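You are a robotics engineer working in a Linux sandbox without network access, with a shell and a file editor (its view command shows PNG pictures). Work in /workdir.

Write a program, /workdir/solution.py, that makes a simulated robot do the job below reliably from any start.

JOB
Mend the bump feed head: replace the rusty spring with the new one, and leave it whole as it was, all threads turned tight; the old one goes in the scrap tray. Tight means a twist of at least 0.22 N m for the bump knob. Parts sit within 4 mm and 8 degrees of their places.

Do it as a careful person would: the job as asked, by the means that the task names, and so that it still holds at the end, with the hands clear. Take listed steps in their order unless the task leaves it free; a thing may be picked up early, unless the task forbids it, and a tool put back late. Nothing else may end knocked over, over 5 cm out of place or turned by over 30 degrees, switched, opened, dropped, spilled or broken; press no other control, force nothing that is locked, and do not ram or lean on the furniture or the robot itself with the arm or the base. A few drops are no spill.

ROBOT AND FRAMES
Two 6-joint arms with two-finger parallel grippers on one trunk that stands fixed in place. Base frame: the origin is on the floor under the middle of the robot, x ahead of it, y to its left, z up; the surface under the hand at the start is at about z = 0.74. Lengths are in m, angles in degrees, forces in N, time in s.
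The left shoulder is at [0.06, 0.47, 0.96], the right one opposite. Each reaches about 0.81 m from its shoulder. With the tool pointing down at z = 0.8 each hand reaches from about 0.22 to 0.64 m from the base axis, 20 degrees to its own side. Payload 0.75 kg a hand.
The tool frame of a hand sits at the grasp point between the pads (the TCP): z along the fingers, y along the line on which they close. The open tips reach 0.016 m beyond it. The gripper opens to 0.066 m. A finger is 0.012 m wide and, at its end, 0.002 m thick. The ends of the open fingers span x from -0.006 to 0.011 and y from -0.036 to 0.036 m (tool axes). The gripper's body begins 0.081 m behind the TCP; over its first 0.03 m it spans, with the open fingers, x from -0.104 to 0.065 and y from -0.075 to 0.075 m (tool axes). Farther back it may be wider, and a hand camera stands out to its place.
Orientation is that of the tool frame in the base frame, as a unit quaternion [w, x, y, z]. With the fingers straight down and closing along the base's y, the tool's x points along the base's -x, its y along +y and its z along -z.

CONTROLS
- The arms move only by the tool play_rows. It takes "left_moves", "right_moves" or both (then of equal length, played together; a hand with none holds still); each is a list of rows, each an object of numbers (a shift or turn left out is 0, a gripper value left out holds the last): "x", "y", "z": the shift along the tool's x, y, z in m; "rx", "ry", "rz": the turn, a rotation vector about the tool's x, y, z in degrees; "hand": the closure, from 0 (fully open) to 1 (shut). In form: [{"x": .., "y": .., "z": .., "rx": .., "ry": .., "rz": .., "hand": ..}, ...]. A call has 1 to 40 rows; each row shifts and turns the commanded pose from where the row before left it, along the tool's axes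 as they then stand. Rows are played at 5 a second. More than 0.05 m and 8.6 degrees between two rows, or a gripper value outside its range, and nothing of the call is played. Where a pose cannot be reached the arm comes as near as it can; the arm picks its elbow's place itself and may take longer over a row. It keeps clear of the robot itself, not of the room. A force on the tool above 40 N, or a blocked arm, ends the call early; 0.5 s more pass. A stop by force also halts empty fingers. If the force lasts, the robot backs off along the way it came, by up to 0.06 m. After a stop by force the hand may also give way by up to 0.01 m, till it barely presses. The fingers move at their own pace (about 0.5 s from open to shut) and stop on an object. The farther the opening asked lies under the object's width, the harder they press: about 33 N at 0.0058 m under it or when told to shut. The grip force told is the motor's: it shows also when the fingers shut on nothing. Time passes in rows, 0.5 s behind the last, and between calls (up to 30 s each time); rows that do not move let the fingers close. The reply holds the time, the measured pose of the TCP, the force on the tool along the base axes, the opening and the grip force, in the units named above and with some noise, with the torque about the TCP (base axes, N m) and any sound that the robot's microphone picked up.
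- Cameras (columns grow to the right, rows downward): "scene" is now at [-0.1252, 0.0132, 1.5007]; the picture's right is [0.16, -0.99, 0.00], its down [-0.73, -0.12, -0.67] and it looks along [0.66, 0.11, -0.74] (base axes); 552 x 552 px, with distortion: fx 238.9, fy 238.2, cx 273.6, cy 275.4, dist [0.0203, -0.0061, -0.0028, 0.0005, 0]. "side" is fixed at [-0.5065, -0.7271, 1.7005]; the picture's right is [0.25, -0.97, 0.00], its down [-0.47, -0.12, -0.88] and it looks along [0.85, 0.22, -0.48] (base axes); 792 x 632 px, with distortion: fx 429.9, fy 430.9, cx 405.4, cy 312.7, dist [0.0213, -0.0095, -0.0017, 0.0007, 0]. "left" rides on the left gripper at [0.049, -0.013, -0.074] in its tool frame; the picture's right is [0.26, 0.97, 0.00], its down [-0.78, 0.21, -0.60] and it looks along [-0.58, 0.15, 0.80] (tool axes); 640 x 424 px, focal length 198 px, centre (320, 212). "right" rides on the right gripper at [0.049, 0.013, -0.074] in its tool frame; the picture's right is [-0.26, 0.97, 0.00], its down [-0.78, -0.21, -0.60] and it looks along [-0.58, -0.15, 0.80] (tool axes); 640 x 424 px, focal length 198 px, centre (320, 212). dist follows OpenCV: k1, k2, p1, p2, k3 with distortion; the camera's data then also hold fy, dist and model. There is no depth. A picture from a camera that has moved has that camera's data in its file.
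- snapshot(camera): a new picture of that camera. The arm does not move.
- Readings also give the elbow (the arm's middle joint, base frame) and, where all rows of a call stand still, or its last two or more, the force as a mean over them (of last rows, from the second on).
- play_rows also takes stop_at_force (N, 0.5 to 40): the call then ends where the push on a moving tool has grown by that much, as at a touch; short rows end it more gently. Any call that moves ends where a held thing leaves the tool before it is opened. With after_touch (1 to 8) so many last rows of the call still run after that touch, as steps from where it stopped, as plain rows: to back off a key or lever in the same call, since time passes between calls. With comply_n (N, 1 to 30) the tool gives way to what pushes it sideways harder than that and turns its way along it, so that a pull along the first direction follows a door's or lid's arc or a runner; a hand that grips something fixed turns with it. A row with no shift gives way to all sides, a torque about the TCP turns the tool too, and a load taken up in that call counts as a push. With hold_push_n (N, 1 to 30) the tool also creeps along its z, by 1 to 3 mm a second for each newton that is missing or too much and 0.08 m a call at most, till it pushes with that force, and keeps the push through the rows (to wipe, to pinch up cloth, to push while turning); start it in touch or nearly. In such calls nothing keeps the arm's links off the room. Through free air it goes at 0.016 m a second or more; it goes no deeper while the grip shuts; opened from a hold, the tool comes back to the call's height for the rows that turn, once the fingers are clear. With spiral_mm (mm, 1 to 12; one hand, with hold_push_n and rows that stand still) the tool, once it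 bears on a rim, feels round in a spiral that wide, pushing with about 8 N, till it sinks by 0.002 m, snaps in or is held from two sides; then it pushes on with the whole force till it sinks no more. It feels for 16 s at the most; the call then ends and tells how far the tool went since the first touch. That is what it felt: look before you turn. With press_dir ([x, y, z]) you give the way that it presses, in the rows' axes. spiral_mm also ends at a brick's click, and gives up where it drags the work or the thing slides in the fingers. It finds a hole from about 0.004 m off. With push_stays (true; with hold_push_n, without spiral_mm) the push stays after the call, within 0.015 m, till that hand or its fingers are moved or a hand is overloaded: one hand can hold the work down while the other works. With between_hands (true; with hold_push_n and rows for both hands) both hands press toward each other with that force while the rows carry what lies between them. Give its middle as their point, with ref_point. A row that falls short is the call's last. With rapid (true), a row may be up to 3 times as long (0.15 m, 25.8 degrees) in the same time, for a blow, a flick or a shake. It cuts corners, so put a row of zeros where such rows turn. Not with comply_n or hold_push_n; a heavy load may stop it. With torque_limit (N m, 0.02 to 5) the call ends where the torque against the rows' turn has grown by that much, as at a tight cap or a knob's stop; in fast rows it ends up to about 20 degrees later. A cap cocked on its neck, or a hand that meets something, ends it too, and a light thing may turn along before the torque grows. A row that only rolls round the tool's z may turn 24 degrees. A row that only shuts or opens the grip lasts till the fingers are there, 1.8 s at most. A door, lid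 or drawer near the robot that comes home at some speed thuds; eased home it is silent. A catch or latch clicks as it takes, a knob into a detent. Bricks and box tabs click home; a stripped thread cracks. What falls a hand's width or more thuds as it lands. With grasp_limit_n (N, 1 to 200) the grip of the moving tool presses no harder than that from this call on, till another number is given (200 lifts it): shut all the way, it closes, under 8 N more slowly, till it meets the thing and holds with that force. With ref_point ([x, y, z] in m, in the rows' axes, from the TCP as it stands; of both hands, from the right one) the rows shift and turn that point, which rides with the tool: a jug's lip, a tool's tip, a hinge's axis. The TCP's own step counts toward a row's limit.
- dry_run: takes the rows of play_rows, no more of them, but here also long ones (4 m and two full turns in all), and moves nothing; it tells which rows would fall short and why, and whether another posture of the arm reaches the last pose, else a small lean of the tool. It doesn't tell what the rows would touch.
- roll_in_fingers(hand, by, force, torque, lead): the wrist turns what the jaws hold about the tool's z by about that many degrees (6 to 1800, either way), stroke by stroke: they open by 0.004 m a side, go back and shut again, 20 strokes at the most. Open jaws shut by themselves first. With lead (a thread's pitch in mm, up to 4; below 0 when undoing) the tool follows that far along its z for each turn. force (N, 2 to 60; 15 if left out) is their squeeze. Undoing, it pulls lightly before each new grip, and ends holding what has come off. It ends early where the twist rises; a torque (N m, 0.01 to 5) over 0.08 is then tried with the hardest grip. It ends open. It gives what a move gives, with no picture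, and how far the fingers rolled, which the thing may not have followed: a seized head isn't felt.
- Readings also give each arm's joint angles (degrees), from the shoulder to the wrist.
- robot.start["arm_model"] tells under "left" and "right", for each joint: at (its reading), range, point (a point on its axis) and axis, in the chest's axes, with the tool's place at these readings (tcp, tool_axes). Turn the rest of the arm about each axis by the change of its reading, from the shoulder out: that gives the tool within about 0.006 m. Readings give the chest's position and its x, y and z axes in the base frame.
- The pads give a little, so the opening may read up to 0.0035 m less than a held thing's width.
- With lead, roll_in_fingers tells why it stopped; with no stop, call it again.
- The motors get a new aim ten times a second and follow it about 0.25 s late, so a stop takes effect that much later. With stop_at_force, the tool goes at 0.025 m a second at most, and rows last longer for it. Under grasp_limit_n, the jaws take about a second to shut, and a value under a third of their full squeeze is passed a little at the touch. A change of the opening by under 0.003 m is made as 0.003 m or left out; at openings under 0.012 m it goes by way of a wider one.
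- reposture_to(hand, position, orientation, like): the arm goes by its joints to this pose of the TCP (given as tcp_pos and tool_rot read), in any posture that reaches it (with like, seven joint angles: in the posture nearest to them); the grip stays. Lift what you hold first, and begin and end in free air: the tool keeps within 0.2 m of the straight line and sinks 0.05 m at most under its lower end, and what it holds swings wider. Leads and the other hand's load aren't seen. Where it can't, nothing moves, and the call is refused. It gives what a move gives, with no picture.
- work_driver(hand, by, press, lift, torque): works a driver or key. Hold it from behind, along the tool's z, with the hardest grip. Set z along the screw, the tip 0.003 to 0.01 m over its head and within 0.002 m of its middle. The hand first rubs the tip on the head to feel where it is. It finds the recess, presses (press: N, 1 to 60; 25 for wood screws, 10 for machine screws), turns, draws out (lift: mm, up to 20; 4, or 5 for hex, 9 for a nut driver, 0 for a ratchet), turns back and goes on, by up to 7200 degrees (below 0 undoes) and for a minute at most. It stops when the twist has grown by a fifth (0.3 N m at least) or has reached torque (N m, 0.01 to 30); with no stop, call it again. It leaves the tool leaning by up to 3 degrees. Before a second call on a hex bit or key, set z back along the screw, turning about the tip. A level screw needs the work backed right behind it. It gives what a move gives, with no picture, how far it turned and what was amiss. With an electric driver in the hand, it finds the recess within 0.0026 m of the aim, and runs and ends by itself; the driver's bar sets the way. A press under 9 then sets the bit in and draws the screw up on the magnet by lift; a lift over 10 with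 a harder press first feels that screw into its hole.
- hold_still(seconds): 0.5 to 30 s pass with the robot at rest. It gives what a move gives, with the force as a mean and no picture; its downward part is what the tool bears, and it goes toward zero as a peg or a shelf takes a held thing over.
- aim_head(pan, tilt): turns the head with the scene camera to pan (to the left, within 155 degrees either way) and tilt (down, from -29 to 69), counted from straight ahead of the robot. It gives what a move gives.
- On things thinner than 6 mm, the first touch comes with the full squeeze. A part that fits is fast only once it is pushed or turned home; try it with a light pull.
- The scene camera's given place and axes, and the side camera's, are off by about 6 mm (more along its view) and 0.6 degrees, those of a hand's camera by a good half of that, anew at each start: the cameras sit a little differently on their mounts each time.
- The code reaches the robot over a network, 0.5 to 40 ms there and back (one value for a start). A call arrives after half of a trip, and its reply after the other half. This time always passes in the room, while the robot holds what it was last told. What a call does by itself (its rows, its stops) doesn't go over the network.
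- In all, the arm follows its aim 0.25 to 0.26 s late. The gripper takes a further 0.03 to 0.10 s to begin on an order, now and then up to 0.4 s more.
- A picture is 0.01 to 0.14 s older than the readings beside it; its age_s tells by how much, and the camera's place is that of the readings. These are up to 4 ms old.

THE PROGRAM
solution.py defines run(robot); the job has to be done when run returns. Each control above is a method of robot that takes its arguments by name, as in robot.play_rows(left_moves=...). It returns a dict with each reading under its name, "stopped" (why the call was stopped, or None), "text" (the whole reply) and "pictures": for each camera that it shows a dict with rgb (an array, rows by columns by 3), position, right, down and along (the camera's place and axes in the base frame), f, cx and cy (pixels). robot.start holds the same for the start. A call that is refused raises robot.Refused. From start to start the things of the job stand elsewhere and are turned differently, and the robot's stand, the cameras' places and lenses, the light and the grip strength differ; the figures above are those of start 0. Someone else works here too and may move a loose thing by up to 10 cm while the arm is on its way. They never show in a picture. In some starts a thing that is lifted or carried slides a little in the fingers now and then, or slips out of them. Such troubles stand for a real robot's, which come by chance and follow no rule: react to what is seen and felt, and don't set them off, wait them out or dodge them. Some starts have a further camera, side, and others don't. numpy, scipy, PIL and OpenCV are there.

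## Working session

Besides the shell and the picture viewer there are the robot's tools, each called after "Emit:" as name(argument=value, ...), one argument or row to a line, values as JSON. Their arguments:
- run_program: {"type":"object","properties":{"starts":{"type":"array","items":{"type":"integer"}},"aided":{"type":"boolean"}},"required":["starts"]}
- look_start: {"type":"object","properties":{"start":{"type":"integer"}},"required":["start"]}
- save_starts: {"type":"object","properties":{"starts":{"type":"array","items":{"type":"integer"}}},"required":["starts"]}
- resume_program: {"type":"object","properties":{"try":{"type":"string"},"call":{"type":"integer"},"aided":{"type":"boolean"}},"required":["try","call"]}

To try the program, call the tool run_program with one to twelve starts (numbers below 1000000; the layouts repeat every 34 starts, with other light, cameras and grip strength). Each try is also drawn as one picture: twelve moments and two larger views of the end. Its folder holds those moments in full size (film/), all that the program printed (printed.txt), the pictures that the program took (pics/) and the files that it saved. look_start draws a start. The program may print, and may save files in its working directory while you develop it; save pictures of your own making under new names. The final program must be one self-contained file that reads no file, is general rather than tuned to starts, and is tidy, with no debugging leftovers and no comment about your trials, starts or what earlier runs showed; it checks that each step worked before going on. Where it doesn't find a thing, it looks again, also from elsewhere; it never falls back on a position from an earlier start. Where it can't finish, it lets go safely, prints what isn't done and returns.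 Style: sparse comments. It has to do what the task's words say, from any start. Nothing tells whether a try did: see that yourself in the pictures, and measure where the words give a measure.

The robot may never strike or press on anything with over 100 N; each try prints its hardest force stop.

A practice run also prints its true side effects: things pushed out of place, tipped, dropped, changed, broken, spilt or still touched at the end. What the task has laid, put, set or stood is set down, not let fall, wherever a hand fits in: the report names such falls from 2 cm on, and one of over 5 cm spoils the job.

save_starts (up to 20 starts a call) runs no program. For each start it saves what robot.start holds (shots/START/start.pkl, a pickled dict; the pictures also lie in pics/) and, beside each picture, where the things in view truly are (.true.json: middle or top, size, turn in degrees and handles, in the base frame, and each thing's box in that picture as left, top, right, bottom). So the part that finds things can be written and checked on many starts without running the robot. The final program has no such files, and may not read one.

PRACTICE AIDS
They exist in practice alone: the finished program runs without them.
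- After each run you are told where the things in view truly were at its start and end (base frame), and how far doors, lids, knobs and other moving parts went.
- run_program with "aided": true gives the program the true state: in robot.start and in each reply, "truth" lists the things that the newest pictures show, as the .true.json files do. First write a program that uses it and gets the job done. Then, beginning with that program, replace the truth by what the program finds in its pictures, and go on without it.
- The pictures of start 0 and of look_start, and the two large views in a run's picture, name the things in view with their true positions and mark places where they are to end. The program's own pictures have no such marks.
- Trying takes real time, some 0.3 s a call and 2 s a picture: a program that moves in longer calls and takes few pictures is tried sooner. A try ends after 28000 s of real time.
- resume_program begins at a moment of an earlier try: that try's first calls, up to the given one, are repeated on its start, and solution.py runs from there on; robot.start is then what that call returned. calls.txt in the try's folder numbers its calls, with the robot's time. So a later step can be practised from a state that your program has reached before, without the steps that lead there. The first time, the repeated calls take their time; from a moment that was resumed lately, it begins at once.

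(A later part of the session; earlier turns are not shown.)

```bash
cd /workdir && cat dev/b_vision.py
```

```text
# Turned parts: (radius, height) corners in mm. A third number says which outlines show in a
# picture: RIM for the circle at that corner, SIDE for the flank that follows it.
RIM, SIDE = 1, 2
BOTH = RIM | SIDE
PROFILES = {
    'housing': [(0, 30), (49.8, 30, BOTH), (49.8, 55), (54.2, 55), (54.2, 57.7, RIM), (49.7, 57.7), (49.7, 65.6, RIM),
                (46, 64, RIM), (46, 34, RIM), (7.5, 34, SIDE), (7.5, 85.9, RIM), (3.9, 89.5, SIDE), (3.9, 101.4, RIM),
                (0, 101.4)],
    'spring': [(9.8, 0), (12, 0, BOTH), (12, 25.7, RIM), (9.8, 25.7, RIM), (9.8, 0)],
    'ring': [(8.1, 0, RIM), (15, 1, BOTH), (15, 8.8, RIM), (8.1, 8.8, RIM), (8.1, 0)],
    'spool': [(16, 0), (41, 0, RIM), (41, 2), (37, 2), (37, 22), (41, 22), (41, 24, RIM), (19.5, 24, BOTH),
              (19.5, 49.4, RIM), (8, 49.4, RIM), (8, 29), (16, 29), (16, 0)],
    'cover': [(54.5, 0, BOTH), (54.5, 11.3, RIM), (26.45, 11.3, BOTH), (26.45, 27, RIM), (20.7, 27, RIM), (20.7, 9)],
    'knob': [(0, 0), (23, 0, BOTH), (23, 15.6, RIM), (15, 20.5), (0, 23)],
}
PROFILES['old spring'] = PROFILES['spring']
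PLATE = np.array([55.0, 60.0, 5.5])
BOLT = np.array([45.0, 50.0, 9.5])
STUD = 101.4
# For each part, in mm: the height of its foot in the head, of the TCP over its foot, and its width there.
SEAT = {'housing': 0, 'old spring': 34, 'spring': 34, 'ring': 60, 'spool': 40, 'cover': 58.3, 'knob': 89}
GRIP = {'old spring': 27, 'spring': 27, 'ring': 17, 'spool': 45, 'cover': 30, 'knob': 18.5}
WIDTH = {'old spring': 24, 'spring': 24, 'ring': 30, 'spool': 39, 'cover': 53, 'knob': 46}

# One finger in mm (tool x, distance from the pad, tool z).
FINGER_EDGES = [((8.6, 1.4, 16), (14.4, 14.9, -14), 20), ((7.2, 0.2, 16), (0.2, 0.2, 16), 8),
                ((-1.2, 0.2, 16), (-18.7, 4.8, -34), 24)]
FINGER_HULLS = [[(8.6, 0, 16), (8.6, 1.4, 16), (-1.2, 0.2, 16), (-29, 7.5, -64), (-29, 40, -64), (18, 23, -32),
                 (18, 0, -32), (18, 0, -64), (18, 40, -64)],
                [(17, 0, -24), (17, 24, -24), (25, 0, -31), (25, 27, -31), (31, 0, -42), (31, 32, -42), (33, 0, -64),
                 (33, 40, -64), (0, 40, -64)]]


def finger_points(points, gap, side):
    P = np.array(points, float) * MM
    P[..., 1] = side * (P[..., 1] + gap / 2)
    return P


def ring_of(radius, z, count, centre=(0, 0)):
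    a = np.arange(count) * 2 * np.pi / count
    tangents = np.c_[-np.sin(a), np.cos(a), 0 * a]
    return np.c_[centre[0] + radius * np.cos(a), centre[1] + radius * np.sin(a), 0 * a + z], tangents


def line_of(a, b, count):
    s = (np.arange(count)[:, None] + 1.0) / (count + 1)
    return np.add(a, s * np.subtract(b, a)), np.tile(np.subtract(b, a), (count, 1))


def outline(name, eye):
    """Points and tangents (mm, in the part's frame) of the edges that show from eye."""
    pieces, profile = [], PROFILES[name]
    towards, distance = np.arctan2(eye[1], eye[0]), np.hypot(eye[0], eye[1])
    for (r, z, *shows), (r1, z1, *_) in zip(profile, profile[1:] + profile[:1]):
        if shows and shows[0] & RIM:
            pieces.append(ring_of(r, z, int(20 + 1.4 * r)))
        if shows and shows[0] & SIDE and distance > r + 3:
            for a in towards + np.array([-1, 1]) * np.arccos(r / distance):
                c, s = np.cos(a), np.sin(a)
                pieces.append(line_of((r * c, r * s, z), (r1 * c, r1 * s, z1), int(2 + abs(z1 - z) / 3)))
    if name == 'housing':
        corners = np.array([(1, 1), (-1, 1), (-1, -1), (1, -1)])
        for a, b in zip(corners, np.roll(corners, -1, 0)):
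            out = (a + b) / 2
            z = 0 if out @ eye[:2] > abs(out) @ PLATE[:2] else PLATE[2]
            pieces.append(line_of(np.r_[a * PLATE[:2], z], np.r_[b * PLATE[:2], z], 30))
            pieces.append(ring_of(4.1, BOLT[2], 12, a * BOLT[:2]))
    return tuple(np.vstack(part) for part in zip(*pieces))


def first_hit(name, eye, rays):
    """How far along each ray from eye (mm, in the part's frame) the part is met."""
    hit, profile = np.full(len(rays), np.inf), PROFILES[name]
    (ex, ey, ez), (dx, dy, dz) = eye, rays.T
    with np.errstate(all='ignore'):
        for (r0, z0, *_), (r1, z1, *_) in zip(profile, profile[1:]):
            if z0 == z1:
                t = (z0 - ez) / dz
                r = np.hypot(ex + t * dx, ey + t * dy)
                found = [(t, (r >= min(r0, r1)) & (r <= max(r0, r1)))]
            else:
                k = (r1 - r0) / (z1 - z0)
                e = r0 + k * (ez - z0)
                a, b = dx * dx + dy * dy - (k * dz) ** 2, ex * dx + ey * dy - e * k * dz
                root = np.sqrt(b * b - a * (ex * ex + ey * ey - e * e))
                found = [(t, abs(ez + t * dz - (z0 + z1) / 2) <= abs(z1 - z0) / 2)
                         for t in ((-b - root) / a, (-b + root) / a)]
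            for t, inside in found:
                hit = np.where(inside & (t > 0) & (t < hit), t, hit)
    return hit


class Picture:
    def __init__(self, shot):
        self.rgb, self.f = shot['rgb'], shot['f']
        self.centre = np.array([shot['cx'], shot['cy']]) - 0.5
        u, _, vt = np.linalg.svd(np.array([shot['right'], shot['down'], shot['along']]).T)
        self.given = self.pose = frame(shot['position'], u @ vt)
        self.log = np.log(cv2.GaussianBlur(self.rgb.astype(np.float32), (0, 0), 0.6) + 25)
        self.hidden = np.zeros(self.rgb.shape[:2], np.uint8)

    def project(self, points, pose=None):
        Q = apply(inverse(self.pose if pose is None else pose), points)
        return Q[..., :2] / np.maximum(Q[..., 2:], 3 * MM) * self.f + self.centre

    def shows(self, pixels):
        ok = ((pixels > 4) & (pixels < np.array(self.hidden.shape[::-1]) - 5)).all(-1)
        u, v = pixels[ok].round().astype(int).T
        ok[ok] = self.hidden[v, u] == 0
        return ok

    def hide_fingers(self, mount, gap):
        for side in (-1, 1):
            for hull in FINGER_HULLS:
                pixels = self.project(finger_points(hull, gap, side), mount)
                cv2.fillConvexPoly(self.hidden, cv2.convexHull(pixels.round().astype(np.int32)), 1)
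        self.hidden = cv2.dilate(self.hidden, np.ones((7, 7), np.uint8))

    def normals(self, points, tangents):
        t = self.project(points + 1e-5 * tangents / norm(tangents, axis=1)[:, None]) - self.project(points)
        return t[:, ::-1] * [1, -1] / (norm(t, axis=1)[:, None] + 1e-15)

    def edges(self, parts, others=()):
        """Visible edge points of the parts, given as (name, pose), with their picture normals."""
        eye, found = self.pose[:3, 3], []
        for name, T in parts:
            P, tangents = outline(name, apply(inverse(T), eye) / MM)
            found.append((apply(T, P * MM), tangents @ T[:3, :3].T))
        P, tangents = (np.vstack(part) for part in zip(*found))
        ok = self.shows(self.project(P)) & ((P - eye) @ self.pose[:3, 2] > 10 * MM)
        for name, T in [*parts, *others]:
            rays = (P - eye) @ T[:3, :3] / MM
            ok &= first_hit(name, apply(inverse(T), eye) / MM, rays) > 1 - 1.5 / norm(rays, axis=1)
        return P[ok], self.normals(P[ok], tangents[ok])

    def contrast(self, pixels, normals, reach, step):
        """Offsets along the normals, and the strength of the edge at each."""
        s, k = np.arange(-reach - 1, reach + 1.01, step), round(1 / step)
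        along = np.array([-1.2, 0, 1.2])[:, None] * (normals[:, ::-1] * [1, -1])[:, None, None]
        grid = (pixels[:, None, None] + s[:, None, None] * normals[:, None, None] + along).astype(np.float32)
        colours = cv2.remap(self.log, grid.reshape(len(pixels), -1, 2), None, cv2.INTER_LINEAR,
                            borderMode=cv2.BORDER_REPLICATE).reshape(len(pixels), len(s), 3, 3).mean(2)
        return s[k:-k], norm(colours[:, 2 * k:] - colours[:, :-2 * k], axis=2)

    def nearest_edges(self, pixels, normals, sigma):
        s, g = self.contrast(pixels, normals, max(3, int(2.5 * sigma + 1)), 0.5)
        peak = (g[:, 1:-1] > g[:, :-2]) & (g[:, 1:-1] >= g[:, 2:])
        score = peak * (g ** 2.3 / (g ** 2 + 0.15 ** 2) * np.exp(-0.5 * (s / sigma) ** 2))[:, 1:-1]
        i, j = np.arange(len(g)), score.argmax(1) + 1
        a, b, c = g[i, j - 1], g[i, j], g[i, j + 1]
        offset = s[j] + np.clip(0.25 * (a - c) / np.minimum(a - 2 * b + c, -1e-6), -0.5, 0.5)
        return pixels + offset[:, None] * normals, peak[i, j - 1] * b ** 2 / (b ** 2 + 0.15 ** 2)


class Fit:
    """Moves the camera by a twist x about a point, with prior covariance cov, till the edges match."""

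    def __init__(self, pic, edges, about, cov, search=0):
        self.pic, self.start, self.about, self.prior = pic, pic.pose, about, np.linalg.inv(cov)
        self.x, self.cov, self.quality, self.count = np.zeros(6), cov, 0.0, 0
        for sigma in ([None, 6, 4] if search > 12 else [None] if search else []) + [3, 2, 1.5, 1, 1]:
            pic.pose = twisted(self.start, self.x, about)
            self.points, self.normals = edges()
            if len(self.points) < 12:
                self.x, self.cov, self.quality, self.count = np.zeros(6), cov, 0.0, 0
                break
            pixels = pic.project(self.points)
            if sigma is None:
                self.solve(pixels + self.best_shift(pixels, search), np.ones(len(pixels)), 3.0, 100.0)
            else:
                self.solve(*pic.nearest_edges(pixels, self.normals, sigma), sigma, sigma / 2)
        pic.pose = self.start

    def best_shift(self, pixels, reach):
        s, g = self.pic.contrast(pixels, self.normals, int(reach * 1.42 + 2), 1.0)
        g, steps = g ** 2 / (g ** 2 + 0.2 ** 2), np.arange(-reach, reach + 1)
        shifts = np.stack(np.meshgrid(steps, steps), -1).reshape(-1, 2)
        score = g[np.arange(len(g)), np.round(shifts @ self.normals.T - s[0]).astype(int)].sum(1)
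        return shifts[score.argmax()]

    def solve(self, targets, weights, sigma, scale):
        def misses(x):
            return ((self.pic.project(self.points, twisted(self.start, x, self.about)) - targets) * self.normals).sum(1)

        for _ in range(3):
            r = misses(self.x)
            J = np.array([misses(self.x + 1e-5 * e) - r for e in np.eye(6)]).T / 1e-5
            w = weights / (1 + (r / scale) ** 2) / sigma ** 2
            self.cov = np.linalg.inv(J.T @ (J * w[:, None]) + self.prior)
            self.x = self.x - self.cov @ (J.T @ (w * r) + self.prior @ self.x)
        self.hits = weights * (abs(misses(self.x)) < 0.8)
        self.quality, self.count = self.hits.mean(), len(r)

    def moved(self, T):
        """Where a part at T is, if it is the part that is off and not the camera."""
        return inverse(twisted(np.eye(4), self.x, self.about)) @ T


def fit_mount(pic, given, gap):
    """The camera's true pose in the tool frame, from the outline of the open fingers."""
    lines = [line_of(*finger_points([a, b], gap, side), n) for side in (-1, 1) for a, b, n in FINGER_EDGES]
    P, tangents = (np.vstack(part) for part in zip(*lines))
    pic.pose = given
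    pixels, normals = pic.project(P), pic.normals(P, tangents)
    s, g = pic.contrast(pixels, normals, 60, 1.0)
    shifts = np.stack(np.meshgrid(*[np.arange(-15, 16) * MM] * 3), -1).reshape(-1, 3)
    index = np.round(((pic.project(P - shifts[:, None]) - pixels) * normals).sum(2) - s[0]).astype(int)
    score = (g ** 2 / (g ** 2 + 0.4 ** 2))[np.arange(len(P)), index.clip(0, len(s) - 1)].sum(1)
    pic.pose = frame(given[:3, 3] + shifts[score.argmax()], given[:3, :3])
    fit = Fit(pic, lambda: (P, normals), pic.pose[:3, 3], spread(5, 0.6))
    return twisted(pic.pose, fit.x)
```

```bash
cd /workdir && cat dev/c_arm.py
```

```text
JOINTS = [0, 1, 3, 4, 5, 6]
LEAST_MOVE = np.array([0.025, 0.04, 0.05, 0.04, 0.04, 0.5]) * DEG
OPEN = 0.066
WRIST = 0.2
BODY = 0.245


class Kinematics:
    def __init__(self, start, side):
        model = start['arm_model'][side]
        chest = np.array(start['chest position'])
        self.zero = np.array(model['at'])[JOINTS] * DEG
        self.limits = np.array(model['range'])[JOINTS] * DEG
        self.points = np.array(model['point'])[JOINTS] + chest
        self.axes = np.array(model['axis'])[JOINTS]
        self.axes /= norm(self.axes, axis=1)[:, None]
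        self.tool = frame(model['tcp'] + chest, turn(rotvec(np.array(model['tool_axes']).T)))
        self.shoulder = self.points[1]
        self.sense = -np.sign(self.axes[5] @ self.tool[:3, 2])

    def forward(self, q):
        """The tool's pose and the Jacobian."""
        T, axes, points = np.eye(4), [], []
        for point, axis, R in zip(self.points, self.axes, turn(self.axes * (q - self.zero)[:, None])):
            axes.append(T[:3, :3] @ axis)
            points.append(apply(T, point))
            T = T @ frame(point - R @ point, R)
        T = T @ self.tool
        return T, np.c_[np.cross(axes, T[:3, 3] - points), axes].T

    def solve(self, T, q):
        """Joint angles for pose T, starting from q, or None where it is out of reach."""
        low, high = (self.limits + [3 * DEG, -3 * DEG]).T
        low[2] = 26 * DEG
        for _ in range(40):
            now, J = self.forward(q)
            error = difference(T, now)
            if norm(error) < 1e-6:
                return q
            step = np.linalg.solve(J.T @ J + 1e-7 * np.eye(6), J.T @ error)
            q = np.clip(q + step * min(1, 0.4 / abs(step).max()), low, high)
        return None


class Arm:
    """One arm: moves to true poses, making up for joint friction and for errors in the readings."""

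    def __init__(self, robot, side):
        self.robot, self.side = robot, side
        self.kin = Kinematics(robot.start, side)
        self.take(robot.start)
        self.aim = self.goal = self.q
        self.held = self.grip = None
        # Each joint stops short of its aim by a lag, plus a slack against the way that it moved.
        self.lag, self.slack = np.zeros(6), np.array([0.3, 0.65, 0.42, 0.2, 0.12, 0.4]) * DEG
        self.friction_doubt = np.array([np.diag([0.6 * DEG, 0.35 * s]) ** 2 for s in self.slack])
        self.origin, self.located = np.array([0.4, 0.0, TABLE]), False
        sd = np.r_[[1.5 * DEG] * 6, [30 * MM] * 2, 3 * MM, 5 * DEG, [0.4 * MM] * 3, [0.2 * DEG] * 3,
                   [0.01] * 9, [3 * DEG] * 9]
        self.weights, self.doubt, self.offset = np.zeros(len(sd)), np.diag(sd ** 2), np.zeros(6)
        shot = robot.start['pictures'].get(side) or robot.snapshot(camera=side)['pictures'][side]
        self.given_mount = inverse(self.read) @ Picture(shot).given
        self.mount = fit_mount(Picture(shot), self.given_mount, self.gap)
        self.first_picture = self.picture(shot)

    def take(self, reply):
        self.reply = reply
        q, place = np.array(self.value('joint angles'))[JOINTS] * DEG, np.array(self.value('tcp_pos'))
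        T, J = self.kin.forward(q)
        J, error = J[:3] / (0.1 * MM), (place - T[:3, 3]) / (0.1 * MM)
        self.q = q + np.linalg.solve(J.T @ J + np.eye(6) / (0.03 * DEG) ** 2, J.T @ error)
        self.read = frame(place, self.kin.forward(self.q)[0][:3, :3])
        self.gap, self.force = self.value('finger_gap'), np.array(self.value('contact_force'))

    def value(self, key):
        return self.reply[f'{self.side}_{key}']

    def basis(self, q):
        """How the error of the read pose depends on joint offsets, on the head's place and on the tool's."""
        T, J = self.kin.forward(q)
        arm, R = T[:3, 3] - self.origin, T[:3, :3]
        place = np.c_[np.eye(6)[:, :3], np.r_[np.cross(UP, arm), UP]]
        return np.c_[J, place, np.kron(np.eye(2), R), np.kron(np.eye(6), arm - 0.12 * UP)]

    def true_pose(self, q):
        return twisted(self.kin.forward(q)[0], self.basis(q) @ self.weights + self.offset)

    @property
    def pose(self):
        return self.true_pose(self.q)

    @property
    def give(self):
        """How many mm the command must go beyond a touch, up or down, for each newton."""
        return (self.kin.forward(self.q)[1][2] ** 2).sum() / 0.5

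    @property
    def roll(self):
        """The last joint's angle, counter-clockwise from above."""
        return self.kin.sense * self.q[5] / DEG

    def joints_for(self, T, q):
        for _ in range(3):
            q = self.kin.solve(twisted(T, -(self.basis(q) @ self.weights + self.offset)), q)
            if q is None:
                return None
        return q

    def posture(self, T):
        """Joint angles for a pose that the arm reaches with some bend to spare, or None."""
        if norm(apply(T, -WRIST * UP) - self.kin.shoulder) > 0.64:
            return None
        q = self.joints_for(T, self.q * (np.arange(6) < 5))
        if q is None or q[2] < 32 * DEG or T[2, 3] < TABLE + 0.15 and self.kin.forward(q)[0][0, 3] < BODY:
            return None
        return q

    def neutral(self, q):
        """The aim at which the joints rest at q with no push either way. The shoulder sags with the reach."""
        reach = norm((self.kin.forward(q)[0][:3, 3] - self.kin.shoulder)[:2])
        return q + self.lag + np.eye(6)[1] * 3 * DEG * (0.37 - reach)

    def picture(self, shot=None):
        pic = Picture(shot or self.robot.snapshot(camera=self.side)['pictures'][self.side])
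        q = self.kin.solve(pic.given @ inverse(self.given_mount), self.q)
        pic.q = self.q if q is None else q
        pic.tool = self.true_pose(pic.q)
        pic.pose = pic.tool @ self.mount
        pic.hide_fingers(self.mount, self.gap)
        return pic

    def locate(self, pic, parts, others, search):
        """Corrects the arm's pose by a picture of fixed parts, which the others may hide."""
        B = self.basis(pic.q)
        prior = B @ self.doubt @ B.T + spread(0.5, 0.15)
        tool = twisted(self.kin.forward(pic.q)[0], B @ self.weights)
        pic.pose = tool @ self.mount
        fit = Fit(pic, lambda: pic.edges(parts, others), tool[:3, 3], prior, search)
        pic.located = bool(fit.quality > 0.5 and fit.count > 60)
        if pic.located:
            self.located = True
            gain = self.doubt @ B.T @ np.linalg.inv(prior)
            self.weights = self.weights + gain @ fit.x
            self.doubt = self.doubt - gain @ (prior - fit.cov) @ gain.T
            self.offset = np.zeros(6)
            self.offset = difference(twisted(tool, fit.x), self.true_pose(pic.q))
        pic.tool = self.true_pose(pic.q)
        pic.pose = pic.tool @ self.mount

    def correct_height(self, error):
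        """Corrects the arm's pose by a touch, which shows that the tool is so much higher than reckoned."""
        row = self.basis(self.q)[2]
        gain = self.doubt @ row / (row @ self.doubt @ row + (1.5 * MM) ** 2)
        self.weights, self.doubt = self.weights + gain * error, self.doubt - np.outer(gain, row @ self.doubt)

    def play(self, rows, **options):
        """Plays the rows; tells whether they ran to their end."""
        for i in range(0, len(rows), 40):
            self.take(self.robot.play_rows(**{self.side + '_moves': rows[i:i + 40]}, **options))
            stopped = self.reply['stopped'] or 'out of reach' in self.reply['text']
            if stopped:
                self.aim = self.goal = self.q
                self.friction_doubt[:, 0, 0] += (0.3 * DEG) ** 2
            if self.held and self.gap < (WIDTH[self.held] - 9) * MM:
                raise Failed(f'the {self.held} is not in the fingers')
            if stopped:
                return False
        return True

    def drive(self, aims, then=(), **options):
        """Plays rows that take the command through these joint angles."""
        poses = [self.kin.forward(q)[0] for q in [self.aim, *aims]]
        rows = []
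        for A, B in zip(poses, poses[1:]):
            D = inverse(A) @ B
            count = int(max(norm(D[:3, 3]) / 0.048, norm(rotvec(D[:3, :3])) / (8.4 * DEG))) + 1
            part = rotvec(D[:3, :3]) / count
            for i in range(count):
                values = np.r_[turn(-i * part) @ D[:3, 3] / count, part / DEG]
                rows.append(dict(zip(('x', 'y', 'z', 'rx', 'ry', 'rz'), map(float, values))))
        self.aim = aims[-1]
        return self.play([*rows, *then], **options)

    def follow(self, path, free=True):
        """Moves through joint angles, leading each joint by its friction in the way that it goes."""
        start = self.q if free else self.goal
        lead, aims = (self.aim - self.neutral(start)).clip(-self.slack, self.slack), []
        for a, b in zip([start, *path], path):
            before, lead = lead, np.where(abs(b - a) > LEAST_MOVE, np.sign(b - a) * self.slack, lead)
            if abs(lead - before)[:5].max() > 0.7 * DEG:
                aims.append(self.neutral(a) + lead)
            aims.append(self.neutral(b) + lead)
        self.goal = path[-1]
        done = self.drive(aims)
        if done and free:
            self.learn(start, lead)
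        return done

    def learn(self, start, lead):
        drift = 0.03 * DEG + 0.012 * norm((self.q - start)[:5])
        for j, (P, behind) in enumerate(zip(self.friction_doubt, self.aim - self.neutral(self.q))):
            P[0, 0] += drift ** 2
            h = np.array([1, np.sign(lead[j])])
            miss = behind - h[1] * self.slack[j]
            if abs(lead[j]) > 0.99 * self.slack[j] and (h[1] * (self.q - start)[j] > 0.2 * DEG or h[1] * miss > 0):
                gain = P @ h / (h @ P @ h + (0.22 * DEG) ** 2)
                self.lag[j] += gain[0] * miss
                self.slack[j] = max(self.slack[j] + gain[1] * miss, 0.03 * DEG)
                P -= np.outer(gain, h @ P)

    def line(self, T, q, step):
        """Joint angles along the straight line from q to T, slowing at its end, or None."""
        now, path = self.true_pose(q), []
        d = difference(T, now)
        rows = max(norm(d[:3]) / step, norm(d[3:]) / (7.5 * DEG))
        shares = list(np.linspace(0, 1, int(rows) + 2)[1:])
        if rows * step > 0.012:
            shares.insert(-1, 1 - 0.25 / len(shares))
        for share in shares:
            q = self.joints_for(twisted(now, d * share), q)
            if q is None:
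                return None
            path.append(q)
        return path

    def move(self, *poses, step=0.03, free=True):
        """Straight lines through the poses. A move that is not free starts from the last goal, as in a guide."""
        path = [self.q if free else self.goal]
        for T in poses:
            part = self.line(T, path[-1], step)
            if part is None:
                raise Failed(f'the {self.side} arm cannot reach {T[:3, 3].round(3)}')
            path += part
        if not self.follow(path[1:], free):
            raise Failed(f'the {self.side} arm was stopped')

    def settle(self, T, across=1.0, along=1.5, tries=5):
        for _ in range(tries):
            d = difference(T, self.pose)
            if norm(d[:2]) < across * MM and abs(d[2]) < along * MM and norm(d[3:5]) < 0.8 * DEG:
                return True
            self.move(T)
        return False

    def step(self, rise, correction=np.zeros(6)):
        """Raises the goal by so many mm, whatever holds the tool; tells how far the tool rose."""
        start = self.pose[2, 3]
        self.move(raised(twisted(self.true_pose(self.goal), correction), rise), step=0.004, free=False)
        return (self.pose[2, 3] - start) / MM

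    def ease(self, then=(), **options):
        """Takes all push and pull off the tool, where it stands."""
        self.goal = self.q
        return self.drive([self.neutral(self.q)], then, **options)

    def spin(self, degrees, rise=0.0, **options):
        """Turns the last joint, counter-clockwise from above, while the tool rises by so many mm."""
        count = int(abs(degrees) / 23) + 1
        aim = self.aim + np.eye(6)[5] * self.kin.sense * degrees * DEG
        raised_aim = self.kin.solve(self.kin.forward(aim)[0] @ frame(-rise * MM * UP), aim)
        if raised_aim is None:
            raised_aim, rise = aim, 0.0
        self.aim, self.goal = raised_aim, self.goal + raised_aim - self.aim
        row = {'z': -rise * MM / count, 'rz': -float(degrees) / count}
        return self.play([row] * count, **options)

    def heard(self, *sounds):
        return any(sound in line for line in self.reply['text'].splitlines() if line.startswith('heard')
                   for sound in sounds)

    def set_gap(self, gap, force=200):
        self.ease([{'hand': float(np.clip(1 - gap / OPEN, 0, 1))}], grasp_limit_n=force)
```

```bash
cd /workdir && cat dev/d_table.py dev/dbg.py dev/main.py
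```

```text
# The table is charted on a grid. Things are told from its wood by a tint: pale (grey, white or black) or red.
CELL = 2 * MM
CORNER = np.array([0.1, -0.6])
GRID = CORNER + CELL * np.stack(np.mgrid[:330, :600], -1)
PALE, RUSTY, RED = range(3)
TRAY = np.array([65.0, 50.0, 22.0])
# Radius, and height of the widest part, in mm.
LOOKS = {'spring': (12, 13, PALE), 'old spring': (12, 13, RUSTY), 'ring': (15, 7, PALE), 'spool': (41, 22, PALE),
         'cover': (54, 11, RED), 'knob': (23, 12, PALE), 'tray': (0, 18, PALE)}


def box(half, top):
    return np.array([(i * half[0], j * half[1], z) for i, j in ((1, 1), (-1, 1), (-1, -1), (1, -1)) for z in (0, top)])


def blocks(name):
    """Convex pieces (points in mm) that together enclose a thing."""
    if name == 'tray':
        return [box(TRAY + 2, TRAY[2])]
    profile = [corner[:2] for corner in PROFILES[name]]
    pieces = [np.vstack([ring_of(r0 + 2, z0, 16)[0], ring_of(r1 + 2, z1, 16)[0]])
              for (r0, z0), (r1, z1) in zip(profile, profile[1:]) if z0 != z1]
    return pieces + [box(PLATE + 2, BOLT[2]), box((35, 35), 30)] * (name == 'housing')


def fill(image, pixels, value):
    cv2.fillConvexPoly(image, cv2.convexHull(pixels.clip(-9999, 9999).round().astype(np.int32)), value)


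def cells(points):
    return (points[..., :2] - CORNER) / CELL


def plan_view(pic, height, things=()):
    """A picture laid out on a level plane: the tints of each cell, and how well it is seen."""
    hidden = pic.hidden.copy()
    for name, T in things:
        for block in blocks(name):
            fill(hidden, pic.project(apply(T, block * MM)), 1)
    points = np.dstack([GRID, np.full(GRID.shape[:2], TABLE + height * MM)])
    pixels, rays = pic.project(points).astype(np.float32), pic.pose[:3, 3] - points
    distance = norm(rays, axis=2)
    seen = cv2.remap(1 - hidden, pixels, None, cv2.INTER_NEAREST) * ramp(rays[..., 2] / distance, 0.35, 0.85)
    seen *= ramp(distance, 0.75, 0.3)
    r, g, b = np.log(cv2.remap(cv2.GaussianBlur(pic.rgb, (0, 0), 0.8), pixels, None, cv2.INTER_LINEAR) + 10.0).T
    blue, red = (b - r).T, ((r + b) / 2 - g).T
    wood = (seen > 0.1) & (blue < -0.3) & (red < 0.1)
    if wood.sum() < 500:
        return np.zeros((3, *seen.shape)), 0 * seen
    blue, red = blue - np.median(blue[wood]), red - np.median(red[wood])
    return np.array([ramp(blue, 0.1, 0.25), ramp(red, 0.05, 0.12), ramp(red, 0.2, 0.35)]), seen


def blend(views):
    seen = sum(weight for _, weight in views)
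    return sum(tints * weight for tints, weight in views) / (seen + 1e-9), seen


def shape_score(tints, seen, tint, depth):
    """How well a shape, given as the depth (mm) of each cell inside it, is tinted and ringed by wood."""
    def mean(image, mask):
        kernel = mask.astype(np.float32) / mask.sum()
        share = cv2.filter2D(known, -1, kernel, borderType=cv2.BORDER_CONSTANT)
        return cv2.filter2D(known * image.astype(np.float32), -1, kernel), share

    known = ramp(seen, 0, 0.15).astype(np.float32)
    inside, inner_share = mean(tints[tint], depth > 0)
    outside, outer_share = mean(tints.max(0), (depth < -5) & (depth > -15))
    return inside / np.maximum(inner_share, 0.6) - (outside + 0.1 * (1 - outer_share)) / np.maximum(outer_share, 0.3)


def shapes(name):
    """The outlines that a thing may have from above, by yaw."""
    radius = LOOKS[name][0] or norm(TRAY[:2])
    count = int((radius + 16) * MM / CELL)
    offsets = np.stack(np.mgrid[-count:count + 1, -count:count + 1], -1) * CELL / MM
    if name != 'tray':
        return [(0, radius - norm(offsets, axis=2))]
    return [(yaw, (TRAY[:2] - abs(offsets @ yawed(yaw)[:2, :2])).min(2)) for yaw in range(0, 180, 6)]


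def candidates(name, tints, seen, near, within, least=0.3):
    """Poses on the table at which the tints match a thing, the best first."""
    options = shapes(name)
    scores = np.array([shape_score(tints, seen, LOOKS[name][2], depth) for _, depth in options])
    away = norm(GRID - near[:2], axis=2) / within
    score, found = np.where(away < 1, scores.max(0) - 0.25 * away ** 2, 0), []
    while score.max() > least and len(found) < 4:
        i, j = np.unravel_index(score.argmax(), score.shape)
        found.append((on_table(GRID[i, j], options[scores[:, i, j].argmax()][0]), score[i, j]))
        score[norm(GRID - GRID[i, j], axis=2) < 30 * MM] = 0
    return found


def assembled(head, names=('housing', 'cover', 'knob')):
    return [(name, raised(head, SEAT[name])) for name in names]


def plate_yaw(pic, head):
    """The head, turned so that the edges of its plate match the picture best."""
    def support(T):
        points, normals = pic.edges(assembled(T)[:1], assembled(T)[1:])
        low = apply(inverse(T), points)[:, 2] < 12 * MM
        if low.sum() < 10:
            return 0
        _, g = pic.contrast(pic.project(points[low]), normals[low], 1, 0.5)
        return (g.max(1) ** 2 / (g.max(1) ** 2 + 0.2 ** 2)).sum() / (low.sum() + 20)

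    return max((head @ frame(R=yawed(yaw)) for yaw in range(0, 180, 4)), key=support)


def spot_head(pic):
    """The best match for the whole head in a picture: its pose and how well it fits."""
    best = None, 0
    for T, _ in candidates('cover', *plan_view(pic, 72), pic.pose[:3, 3], 0.6, 0.15):
        centre = apply(T, UP * 70 * MM)
        fit = Fit(pic, lambda: pic.edges(assembled(T)[1:]), centre, spread([6, 6, 12], [3, 3, 0.1]), 6)
        T = plate_yaw(pic, fit.moved(T))
        for T in (T, T @ frame(R=yawed(90))):
            fit = Fit(pic, lambda: pic.edges(assembled(T)), centre, spread([3, 3, 8], 2.5))
            score = fit.quality * min(1, fit.count / 250)
            if score > best[1] and tilt(fit.moved(T)) < 12:
                best = fit.moved(T), score
    return best


class Chart:
    """How surely each cell of the table holds something other than bare wood and the known things."""

    def __init__(self):
        self.taken, self.seen = np.ones(GRID.shape[:2]), np.zeros(GRID.shape[:2])

    def add(self, tints, seen):
        self.taken += (tints.max(0) - self.taken) * seen / (self.seen + seen + 1e-9)
        self.seen = np.minimum(self.seen + seen, 1)

    def heights(self, things):
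        """Heights in mm. What is unknown is taken to rise like a leaning board."""
        known = np.zeros(GRID.shape[:2], np.float32)
        for name, T in things:
            for block in blocks(name):
                points, layer = apply(T, block * MM), np.zeros_like(known)
                fill(layer, cells(points)[:, ::-1], (points[:, 2].max() - TABLE) / MM)
                known = np.maximum(known, layer)
        self.taken[(cv2.dilate(known, np.ones((7, 7))) > 0) & (self.seen < 0.1)] = 0
        unknown = cv2.morphologyEx(np.uint8(self.taken > 0.45), cv2.MORPH_OPEN, np.ones((4, 4)))
        return np.maximum(known, np.minimum(unknown * 5 + 1.4 * depth_in(unknown), 270))


def depth_in(mask):
    return cv2.distanceTransform(np.pad(np.uint8(mask), 1), cv2.DIST_L2, 5)[1:-1, 1:-1] * CELL / MM


def hand_points(gap):
    """Points on the underside of the gripper, in the tool frame."""
    fingers = [(x, side * (gap / MM / 2 + y), 16 - 80 * s) for s in np.linspace(0, 1, 11) for side in (-1, 1)
               for x in (-6 - 23 * s, 2, 11 + 22 * s) for y in (0, 3 + 37 * s)]
    body = [(x, y, -81) for x in np.linspace(-104, 65, 12) for y in np.linspace(-75, 75, 11)]
    camera = [(x, y, -62) for x in (35, 50, 70) for y in (-35, -12, 12, 35)]
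    return np.array(fingers + body + camera) * MM


def widened(heights):
    """The heights with a sloping skirt, so that a near miss counts too."""
    for _ in range(6):
        heights = np.maximum(heights, cv2.dilate(heights, np.ones((3, 3))) * 0.85 - 1)
    return heights


def overlap(heights, points):
    """How far (mm) the points reach down into the things on the table; negative where they clear them."""
    i, j = np.clip(cells(points).round().astype(int), 0, np.array(heights.shape) - 1).T
    return np.where(heights[i, j] > 0, heights[i, j] - (points[:, 2] - TABLE) / MM, -99).max()


import pickle, os, time, functools, traceback
np.set_printoptions(precision=1, suppress=True, linewidth=220)
SC=np.r_[[1e3]*3,[57.3]*3]
G_={'calls':0,'truth':{},'n':0,'fits':[],'t':0,'job':None}
TN={'spring':'new spring','old spring':'rusty spring','ring':'thrust ring','spool':'wound spool','cover':'head cover','knob':'bump knob','tray':'scrap tray'}
LOG=[None]
def log(*a):
    if LOG[0] is None: LOG[0]=open('log.txt','w')
    print(f"{G_['calls']:4d} {G_['t']:5.0f}",*a,file=LOG[0],flush=True)
def say(*a): print(f"[{G_['calls']} {G_['t']:.0f}s]",*a); log('#',*a)
class Rob:
    def __init__(s,r): s.r=r; s.start=r.start; s.Refused=r.Refused; s.note(r.start)
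    def note(s,rep):
        G_['t']=rep.get('t',G_['t'])
        for t in rep.get('truth',[]):
            if 'centre' in t and t['name']!='leaflet':
                old=G_['truth'].get(t['name']); G_['truth'][t['name']]=t
                if old is None or norm(np.subtract(old['centre'],t['centre']))>.0015 or abs(old['tilt']-t['tilt'])>2: log('      TRUTH',t['name'],t['centre'],'yaw',t['yaw'],'tilt',t['tilt'],t['foot_top_z'])
    def __getattr__(s,k):
        def f(**kw):
            rep=getattr(s.r,k)(**kw); G_['calls']+=1; s.note(rep); return rep
        return f
def extra(r):
    return [l for l in r['text'].split('\n') if not any(k in l for k in ('_tcp_pos','_tool_rot','_contact_force','_ft_torque','_finger_','_joint angles','_elbow','chest ','head pan','joints allow','stops so far','stopped in row','_mean force')) and not l.startswith('t: ')] or ''
def rel(T):
    J=G_['job']; o=J.head[:3,3] if J is not None and J.head is not None else np.array([0,0,TABLE]); return (T[:3,3]-o)*1e3
def overlay(pic, fits, name, sc=2):
    im = (255*(pic.rgb[:,:,::-1]/255.)**.75).astype(np.uint8)
    im = cv2.resize(im, None, fx=sc, fy=sc, interpolation=cv2.INTER_CUBIC)
    cs,_ = cv2.findContours(cv2.resize(pic.hidden,None,fx=sc,fy=sc), cv2.RETR_LIST, cv2.CHAIN_APPROX_SIMPLE); cv2.drawContours(im, cs, -1, (255,0,255), 1)
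    for f in fits:
        if not f.count: continue
        for u, h in zip(pic.project(f.points, twisted(f.start, f.x, f.about)), f.hits):
            cv2.circle(im, tuple((((u+.5)*sc-.5)*16).clip(-9e4,9e4).round().astype(int)), 14, (0,255,0) if h > .3 else (255,255,0), -1, cv2.LINE_AA, 4)
    cv2.imwrite(name, im)
def dump(name, *objs):
    class P(pickle.Pickler):
        def persistent_id(s, o):
            if isinstance(o,Rob): return 'robot'
            if isinstance(o, type) and o.__name__ in globals() and globals()[o.__name__] is o and o.__module__==Arm.__module__: return 'cls:'+o.__name__
    with open(name, 'wb') as f: P(f, 2).dump(objs)
def restore(name, robot):
    class U(pickle.Unpickler):
        def persistent_load(s, k): return robot if k == 'robot' else globals()[k[4:]]
    return U(open(name, 'rb')).load()
def hook(cls,name):
    def deco(g):
        f=getattr(cls,name)
        setattr(cls,name,functools.wraps(f)(lambda *a,**k: g(f,*a,**k)))
    return deco
@hook(Arm,'play')
def _(f,A,rows,**o):
    try: return f(A,rows,**o)
    finally:
        who=[x.name for x in traceback.extract_stack(limit=14) if x.name not in ('_','<lambda>','drive','follow','play','ease','move')]
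        log('  ',A.side[0],'.'.join(who[-2:]),len(rows),'p',rel(A.pose),'e',(difference(A.pose,A.true_pose(A.goal))*SC)[:3],'F',A.force.round().astype(int),'Tz',A.value('ft_torque')[2],'gap',round(A.gap*1e3,1),f'foot {((A.pose@A.grip)[2,3]-TABLE)*1e3:.1f}' if A.held else '',(A.reply['stopped'] or '')[:200],extra(A.reply))
        if A.reply['stopped'] and 'torque grew' not in A.reply['stopped'] or 'out of reach' in A.reply['text']: say('STOP',(A.reply['stopped'] or '')[:100],extra(A.reply))
@hook(Fit,'__init__')
def _(f,F,*a,**k):
    f(F,*a,**k); G_['fits'].append(F)
def flush():
    fs=G_['fits']; G_['fits']=[]
    for pic in {id(f.pic):f.pic for f in fs if hasattr(f.pic,'no')}.values():
        mine=[f for f in fs if f.pic is pic]; overlay(pic,mine[:1]+sorted(mine[1:],key=lambda f:f.quality)[-1:],f'o{pic.no:03d}.jpg')
@hook(Arm,'picture')
def _(f,A,*a):
    flush(); pic=f(A,*a); pic.no=G_['calls']; return pic
@hook(Workshop,'register')
def _(f,J,A,pic):
    f(J,A,pic); F=G_['fits'][-1]; log(' LOOK',A.side[0],pic.located,round(F.quality,2),F.count,F.x*SC)
    if KEEP:
        np.savez_compressed(f'k{pic.no:03d}.npz',rgb=pic.rgb,f=pic.f,centre=pic.centre,pose=pic.pose,tool=pic.tool,hidden=pic.hidden,head=J.head,names=[n for n,_ in J.things()],poses=[T for _,T in J.things()])
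@hook(Workshop,'fit')
def _(f,J,pic,name,T,*a):
    r=f(J,pic,name,T,*a); log(' FIT',name,round(r[1],2),G_['fits'][-1].count,'from',rel(T),'to',rel(r[0]),'tilt',round(tilt(r[0]),1)); return r
_cand=candidates
def candidates(name,*a,**k):
    r=_cand(name,*a,**k); log(' CAND',name,[(str(rel(T)[:2]),round(bearing(T[:3,0])),round(float(s),2)) for T,s in r]); return r
def chart_png(J,name):
    h=J.heights(); im=np.dstack([J.chart.seen*100,J.chart.taken*150,np.clip(h*2+60*(h>0),0,255)])[::-1,::-1]; cv2.imwrite(name,im.astype(np.uint8))
KEEP=True


def run(robot):
    robot=Rob(robot); t0=time.time(); first=0
    if RESUME:
        job,first,G_['calls']=restore(RESUME,robot)
    else: job=Repair(robot)
    G_['job']=job
    try:
        for k,(what,step,args) in list(enumerate(job.steps()))[first:LAST]:
            dump(f's{k}.pkl',job,k,G_['calls']); log('=====',k,what)
            step(*args)
            if k==0:
                say('head',job.head[:2,3]*1e3,job.main.side,{n:(str(rel(T)[:2]),round(bearing(T[:3,0]))) for n,T in job.loose.items()}); chart_png(job,'chart0.png')
        if LAST is None:
            for arm in job.arms: job.park(arm)
        else: dump(f's{LAST}.pkl',job,LAST,G_['calls'])
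        say('DONE')
    except Exception as e:
        say('FAILED in',k,what,repr(e)); log(traceback.format_exc())
    flush()
    if job.head is not None: chart_png(job,'chart1.png')
    say('real',round(time.time()-t0),'cpu',round(time.process_time()))
```

```bash
cd /workdir && sed -n 1,270p dev/e_job.py
```

```text
STACK = ['old spring', 'ring', 'spool', 'cover', 'knob']
# The height of each part's foot (mm) just before it meets its guide.
GATE = {'spring': 94, 'ring': 94, 'spool': 76, 'cover': 84, 'knob': STUD + 2}
LEANS = (0, 12, 24, 34)
HOVER = 45
STROKE = 160
PITCH = 1.35
THREAD = 98.5


def nominal_grip(name, lean):
    """Where a standing part should lie in the tool frame."""
    pads = frame(UP * (GRIP[name] - 8) * MM, pointing(0, lean))
    return inverse(pads @ frame([-MM * (name != 'knob'), 0, -8 * MM]))


def opening(name):
    return min(OPEN, (WIDTH[name] + 18) * MM)


class Workshop:
    """The two arms, what is known of the things, and the skills of finding, taking and setting down."""

    def __init__(self, robot):
        self.robot, self.chart = robot, Chart()
        self.arms = [Arm(robot, side) for side in ('left', 'right')]
        self.main, self.parked = self.arms[0], set()
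        self.head, self.stack, self.loose, self.yaws = None, list(STACK), {}, {}

    def other(self, arm):
        return self.arms[arm is self.arms[0]]

    def seat(self, name):
        return raised(self.head, SEAT[name])

    def things(self, but=()):
        known = assembled(self.head, ['housing', *self.stack]) + list(self.loose.items())
        known += [(arm.held, arm.pose @ arm.grip) for arm in self.arms if arm.held]
        return [(name, T) for name, T in known if name not in but]

    def heights(self, *but):
        return self.chart.heights(self.things([*but, *(arm.held for arm in self.arms)]))

    def look(self, arm, chart=True):
        """Takes a picture, and corrects the arm's pose by what it shows of the head."""
        pic = arm.picture()
        self.register(arm, pic)
        if chart:
            self.chart.add(*plan_view(pic, 0, self.things()))
        return pic

    def register(self, arm, pic):
        fixed = ['housing'] + [name for name in self.stack if name == 'cover']
        for search in (0, 12) if arm.located else (45,):
            arm.locate(pic, assembled(self.head, fixed), self.things([*fixed, 'tray']), search)
            if pic.located:
                break

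    def fit(self, pic, name, T, cov, search=0):
        """A part's pose in the picture, near T, and how well it fits."""
        others = self.things([name, 'tray'])
        fit = Fit(pic, lambda: pic.edges([(name, T)], others), apply(T, UP * 10 * MM), cov, search)
        return fit.moved(T), fit.quality

    def park(self, arm):
        if arm.side not in self.parked:
            self.go(arm, frame([0.28, 0.85 * arm.kin.shoulder[1], TABLE + 0.27], DOWN))
            self.parked.add(arm.side)

    def travel(self, arm, T):
        self.park(self.other(arm))
        self.parked.discard(arm.side)
        self.go(arm, T)

    def clear_height(self, grip=None):
        """The height of the TCP at which the hand, and what it holds, passes over the head."""
        top = SEAT['knob'] + 23 if 'knob' in self.stack else STUD
        return TABLE + (top + 15) * MM + max(16 * MM, 0 if grip is None else grip[2, 3])

    def go(self, arm, T):
        z = self.clear_height(arm.grip if arm.held else None)
        start, end = (frame([*P[:2, 3], max(z, P[2, 3])], P[:3, :3]) for P in (arm.pose, T))
        if norm(T[:2, 3] - start[:2, 3]) < 25 * MM and abs(heading(inverse(start) @ T @ frame(R=DOWN))) < 20:
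            return arm.move(T)
        q = arm.posture(end)
        swing = (0 if q is None else arm.kin.sense * q[5] / DEG) - arm.roll
        if abs(swing) > 80:
            arm.move(start)
            arm.spin(swing)
            start = arm.pose
        corners = [high for high, low in ((start, arm.pose), (end, T)) if high[2, 3] > low[2, 3] + 2 * MM]
        arm.move(*corners, T, step=0.04)

    def viewpoint(self, arm, point, height, swing=0):
        """A pose from which the hand's camera sees this point of the table."""
        out = point[:2] - arm.kin.shoulder[:2]
        for lean in (0, 10, 20, 30):
            rise = TABLE + height * MM + WRIST * np.cos(lean * DEG) - arm.kin.shoulder[2]
            reach = np.sqrt(0.565 ** 2 - rise ** 2) + WRIST * np.sin(lean * DEG)
            wanted = norm(out) - height * MM * np.tan((lean + 5) * DEG)
            if wanted < reach:
                break
        place = arm.kin.shoulder[:2] + out / norm(out) * np.clip(wanted, 0.25, reach)
        return frame([*place, TABLE + height * MM], pointing(bearing(out), lean) @ yawed(-swing))

    def nearest_arm(self, point):
        return min(self.arms, key=lambda arm: norm(point[:2] - arm.kin.shoulder[:2]))

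    def find_head(self):
        T, quality = max((spot_head(arm.first_picture) for arm in self.arms), key=lambda found: found[1])
        for x, y in [(0.4, 0.1), (0.4, -0.1), (0.4, 0.3), (0.4, -0.3), (0.52, 0.15), (0.52, -0.15), (0.28, 0.01)]:
            if quality > 0.45:
                break
            arm = self.nearest_arm(np.array([x, y]))
            self.travel(arm, self.viewpoint(arm, np.array([x, y]), 290))
            T, quality = spot_head(arm.picture())
        if quality <= 0.45:
            raise Failed('the head is not to be seen')
        self.head = on_table(T[:2, 3], bearing(T[:3, 0]))

    def survey(self):
        """Finds the head, gauges both arms on it, and finds the tray, the new spring and the free room."""
        self.find_head()
        centre, pics = self.head[:3, 3], []
        first = self.other(self.nearest_arm(centre))
        for arm in (first, self.other(first)):
            arm.origin = centre
            for height, swing in ((260, 0), (230, 45), (230, -45), (200, 0), (290, 20)):
                self.travel(arm, self.viewpoint(arm, centre, height, swing))
                pic = self.look(arm, chart=False)
                pics += [(arm, pic)] * pic.located
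                if sum(owner is arm for owner, _ in pics) == 3:
                    break
        self.main = min(self.arms, key=lambda arm: self.stretch(arm, centre))
        if not self.main.located:
            raise Failed('the head is not where it was seen')
        missing = [name for name in ('tray', 'spring') if not self.spot(name, [pic for _, pic in pics], centre, 0.45)]
        for _, pic in pics:
            self.chart.add(*plan_view(pic, 0, self.things()))
        for name in missing:
            self.search(name, centre, 0.5)

    def stretch(self, arm, point):
        """How far a point lies from the arm's shoulder, by the arm's own reckoning."""
        return norm((point - arm.pose[:3, 3] + arm.read[:3, 3] - arm.kin.shoulder)[:2])

    def spot(self, name, pics, near, within):
        """Finds a loose thing roughly, by its tint and shape."""
        views = [plan_view(pic, LOOKS[name][1], self.things([name])) for pic in pics]
        found = candidates(name, *blend(views), near, within)
        if found:
            self.loose[name] = found[0][0] @ frame(R=yawed(self.yaws.get(name, 0)))
        return bool(found)

    def search(self, name, near, within):
        """Looks for a thing from above, at one place after another."""
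        self.loose.pop(name, None)
        pics = []
        for offset in [np.zeros(3), *(within * 0.55 * yawed(yaw)[:, 0] for yaw in (180, -90, 90, 0, -135, 135))]:
            point = np.clip(near + offset, [0.25, -0.45, 0], [0.55, 0.45, 1])
            arm = self.nearest_arm(point)
            self.travel(arm, self.viewpoint(arm, point, 290))
            pics.append(self.look(arm))
            if self.spot(name, pics, near, within):
                return
        raise Failed(f'the {name} is not to be seen')

    def stance(self, arm, name, place, grip, heights):
        """The tool's pose, clear of other things, for a part that stands at place and lies at grip in the hand."""
        base, points, options = frame(place) @ inverse(grip), hand_points(opening(name)), []
        natural = bearing(place - arm.kin.shoulder) - heading(base)
        for swing in range(-90, 91, 15):
            T = twisted(base, np.r_[0, 0, 0, UP * (natural + swing) * DEG], place)
            options.append((abs(swing) / 15 + max(0, overlap(heights, apply(T, points)) + 8), T))
        for cost, T in sorted(options, key=lambda option: option[0]):
            high = frame([*T[:2, 3], max(T[2, 3], self.clear_height(grip))], T[:3, :3])
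            if arm.posture(high) is not None and arm.posture(T) is not None:
                return cost, T
        return np.inf, None

    def ways_to_take(self, name):
        """Each arm and lean that reaches a loose part, the easiest first."""
        heights, place, ways = widened(self.heights(name)), self.loose[name][:3, 3], []
        for arm in self.arms:
            for lean in LEANS:
                cost, T = self.stance(arm, name, place, nominal_grip(name, lean), heights)
                if T is not None:
                    ways.append((cost + lean / 2 + 8 * (arm is not self.main or lean > 0), arm, lean, T))
        if not ways:
            raise Failed(f'the {name} is out of reach')
        return [way[1:] for way in sorted(ways, key=lambda way: way[0])]

    def see(self, arm, name):
        """Finds a loose part exactly, from close by."""
        pic, was = self.look(arm), self.loose[name]
        if not self.spot(name, [pic], was[:3, 3], 0.14):
            return False
        T, quality = self.fit(pic, name, self.loose[name], spread([4, 4, 2], 0.7), 8)
        if quality > 0.4:
            self.loose[name][:3, 3] = T[:3, 3]
        return quality > 0.4 or norm(self.loose[name][:2, 3] - was[:2, 3]) > 20 * MM

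    def take(self, name, suits=lambda arm, lean: True):
        """Picks a loose part up, if it can be in a way that suits; returns the arm and its lean."""
        for _ in range(5):
            ways = self.ways_to_take(name)
            arm, lean, T = next((way for way in ways if suits(*way[:2])), ways[0])
            was = self.loose[name][:3, 3]
            self.travel(arm, raised(T, HOVER))
            if not self.see(arm, name):
                self.search(name, was, 0.2)
            elif norm(self.loose[name][:2, 3] - was[:2]) < 12 * MM:
                self.grasp(arm, name, self.loose[name], frame(self.loose[name][:3, 3] - was) @ T)
                return arm, lean
        raise Failed(f'the {name} could not be taken')

    def grasp(self, arm, name, part, T):
        arm.set_gap(opening(name))
        arm.move(raised(T, 18), step=0.015)
        arm.move(raised(T, 6), T, step=0.01)
        arm.settle(T, 1.5, 1.8, 3)
        self.close_on(arm, name, part)
        arm.grip[1, 3] *= name in self.stack
        self.loose.pop(name, None)

    def close_on(self, arm, name, part, force=200):
        arm.set_gap(0, force)
        if not -6 < arm.gap / MM - WIDTH[name] < 2.5:
            raise Failed(f'the fingers did not close on the {name}')
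        arm.held, arm.grip = name, inverse(arm.pose) @ part

    def check_grip(self, arm):
        """Finds how the part lies in the fingers."""
        pic = self.look(arm)
        R = np.kron(np.eye(2), pic.tool[:3, :3])
        T, quality = self.fit(pic, arm.held, pic.tool @ arm.grip, R @ spread([3, 1, 3], [1, 3, 1]) @ R.T, 5)
        if quality > 0.45:
            arm.grip = inverse(pic.tool) @ T
        return quality > 0.45

    def foot(self, arm):
        """The height of the held part's foot over the table, in mm."""
        return ((arm.pose @ arm.grip)[2, 3] - TABLE) / MM

    def lower(self, arm, height, force=7):
        """Lowers the held part till it bears on something, which is expected at about this height."""
        while self.foot(arm) > height - 14:
            step = np.clip(self.foot(arm) - height - 3, np.clip(5 * arm.give, 2, 4), 8)
            sunk = -arm.step(-step)
            if arm.force[2] > force + 6 * (sunk > 0.6 * step):
                break

    def release(self, arm):
        name, T = arm.held, arm.pose @ arm.grip
        arm.held = None
        arm.set_gap(opening(name))
        arm.move(raised(arm.pose, HOVER), step=0.015)
        return T

    def set_down(self, arm, T):
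        name, height = arm.held, ((T @ arm.grip)[2, 3] - TABLE) / MM
        self.travel(arm, raised(T, 14))
        self.lower(arm, height)
        if abs(height - self.foot(arm)) < 7:
            arm.correct_height((height - self.foot(arm)) * MM)
        T = self.release(arm)
        self.yaws[name] = bearing(T[:3, 0])
        self.loose[name] = frame(T[:3, 3], yawed(self.yaws[name]))
```

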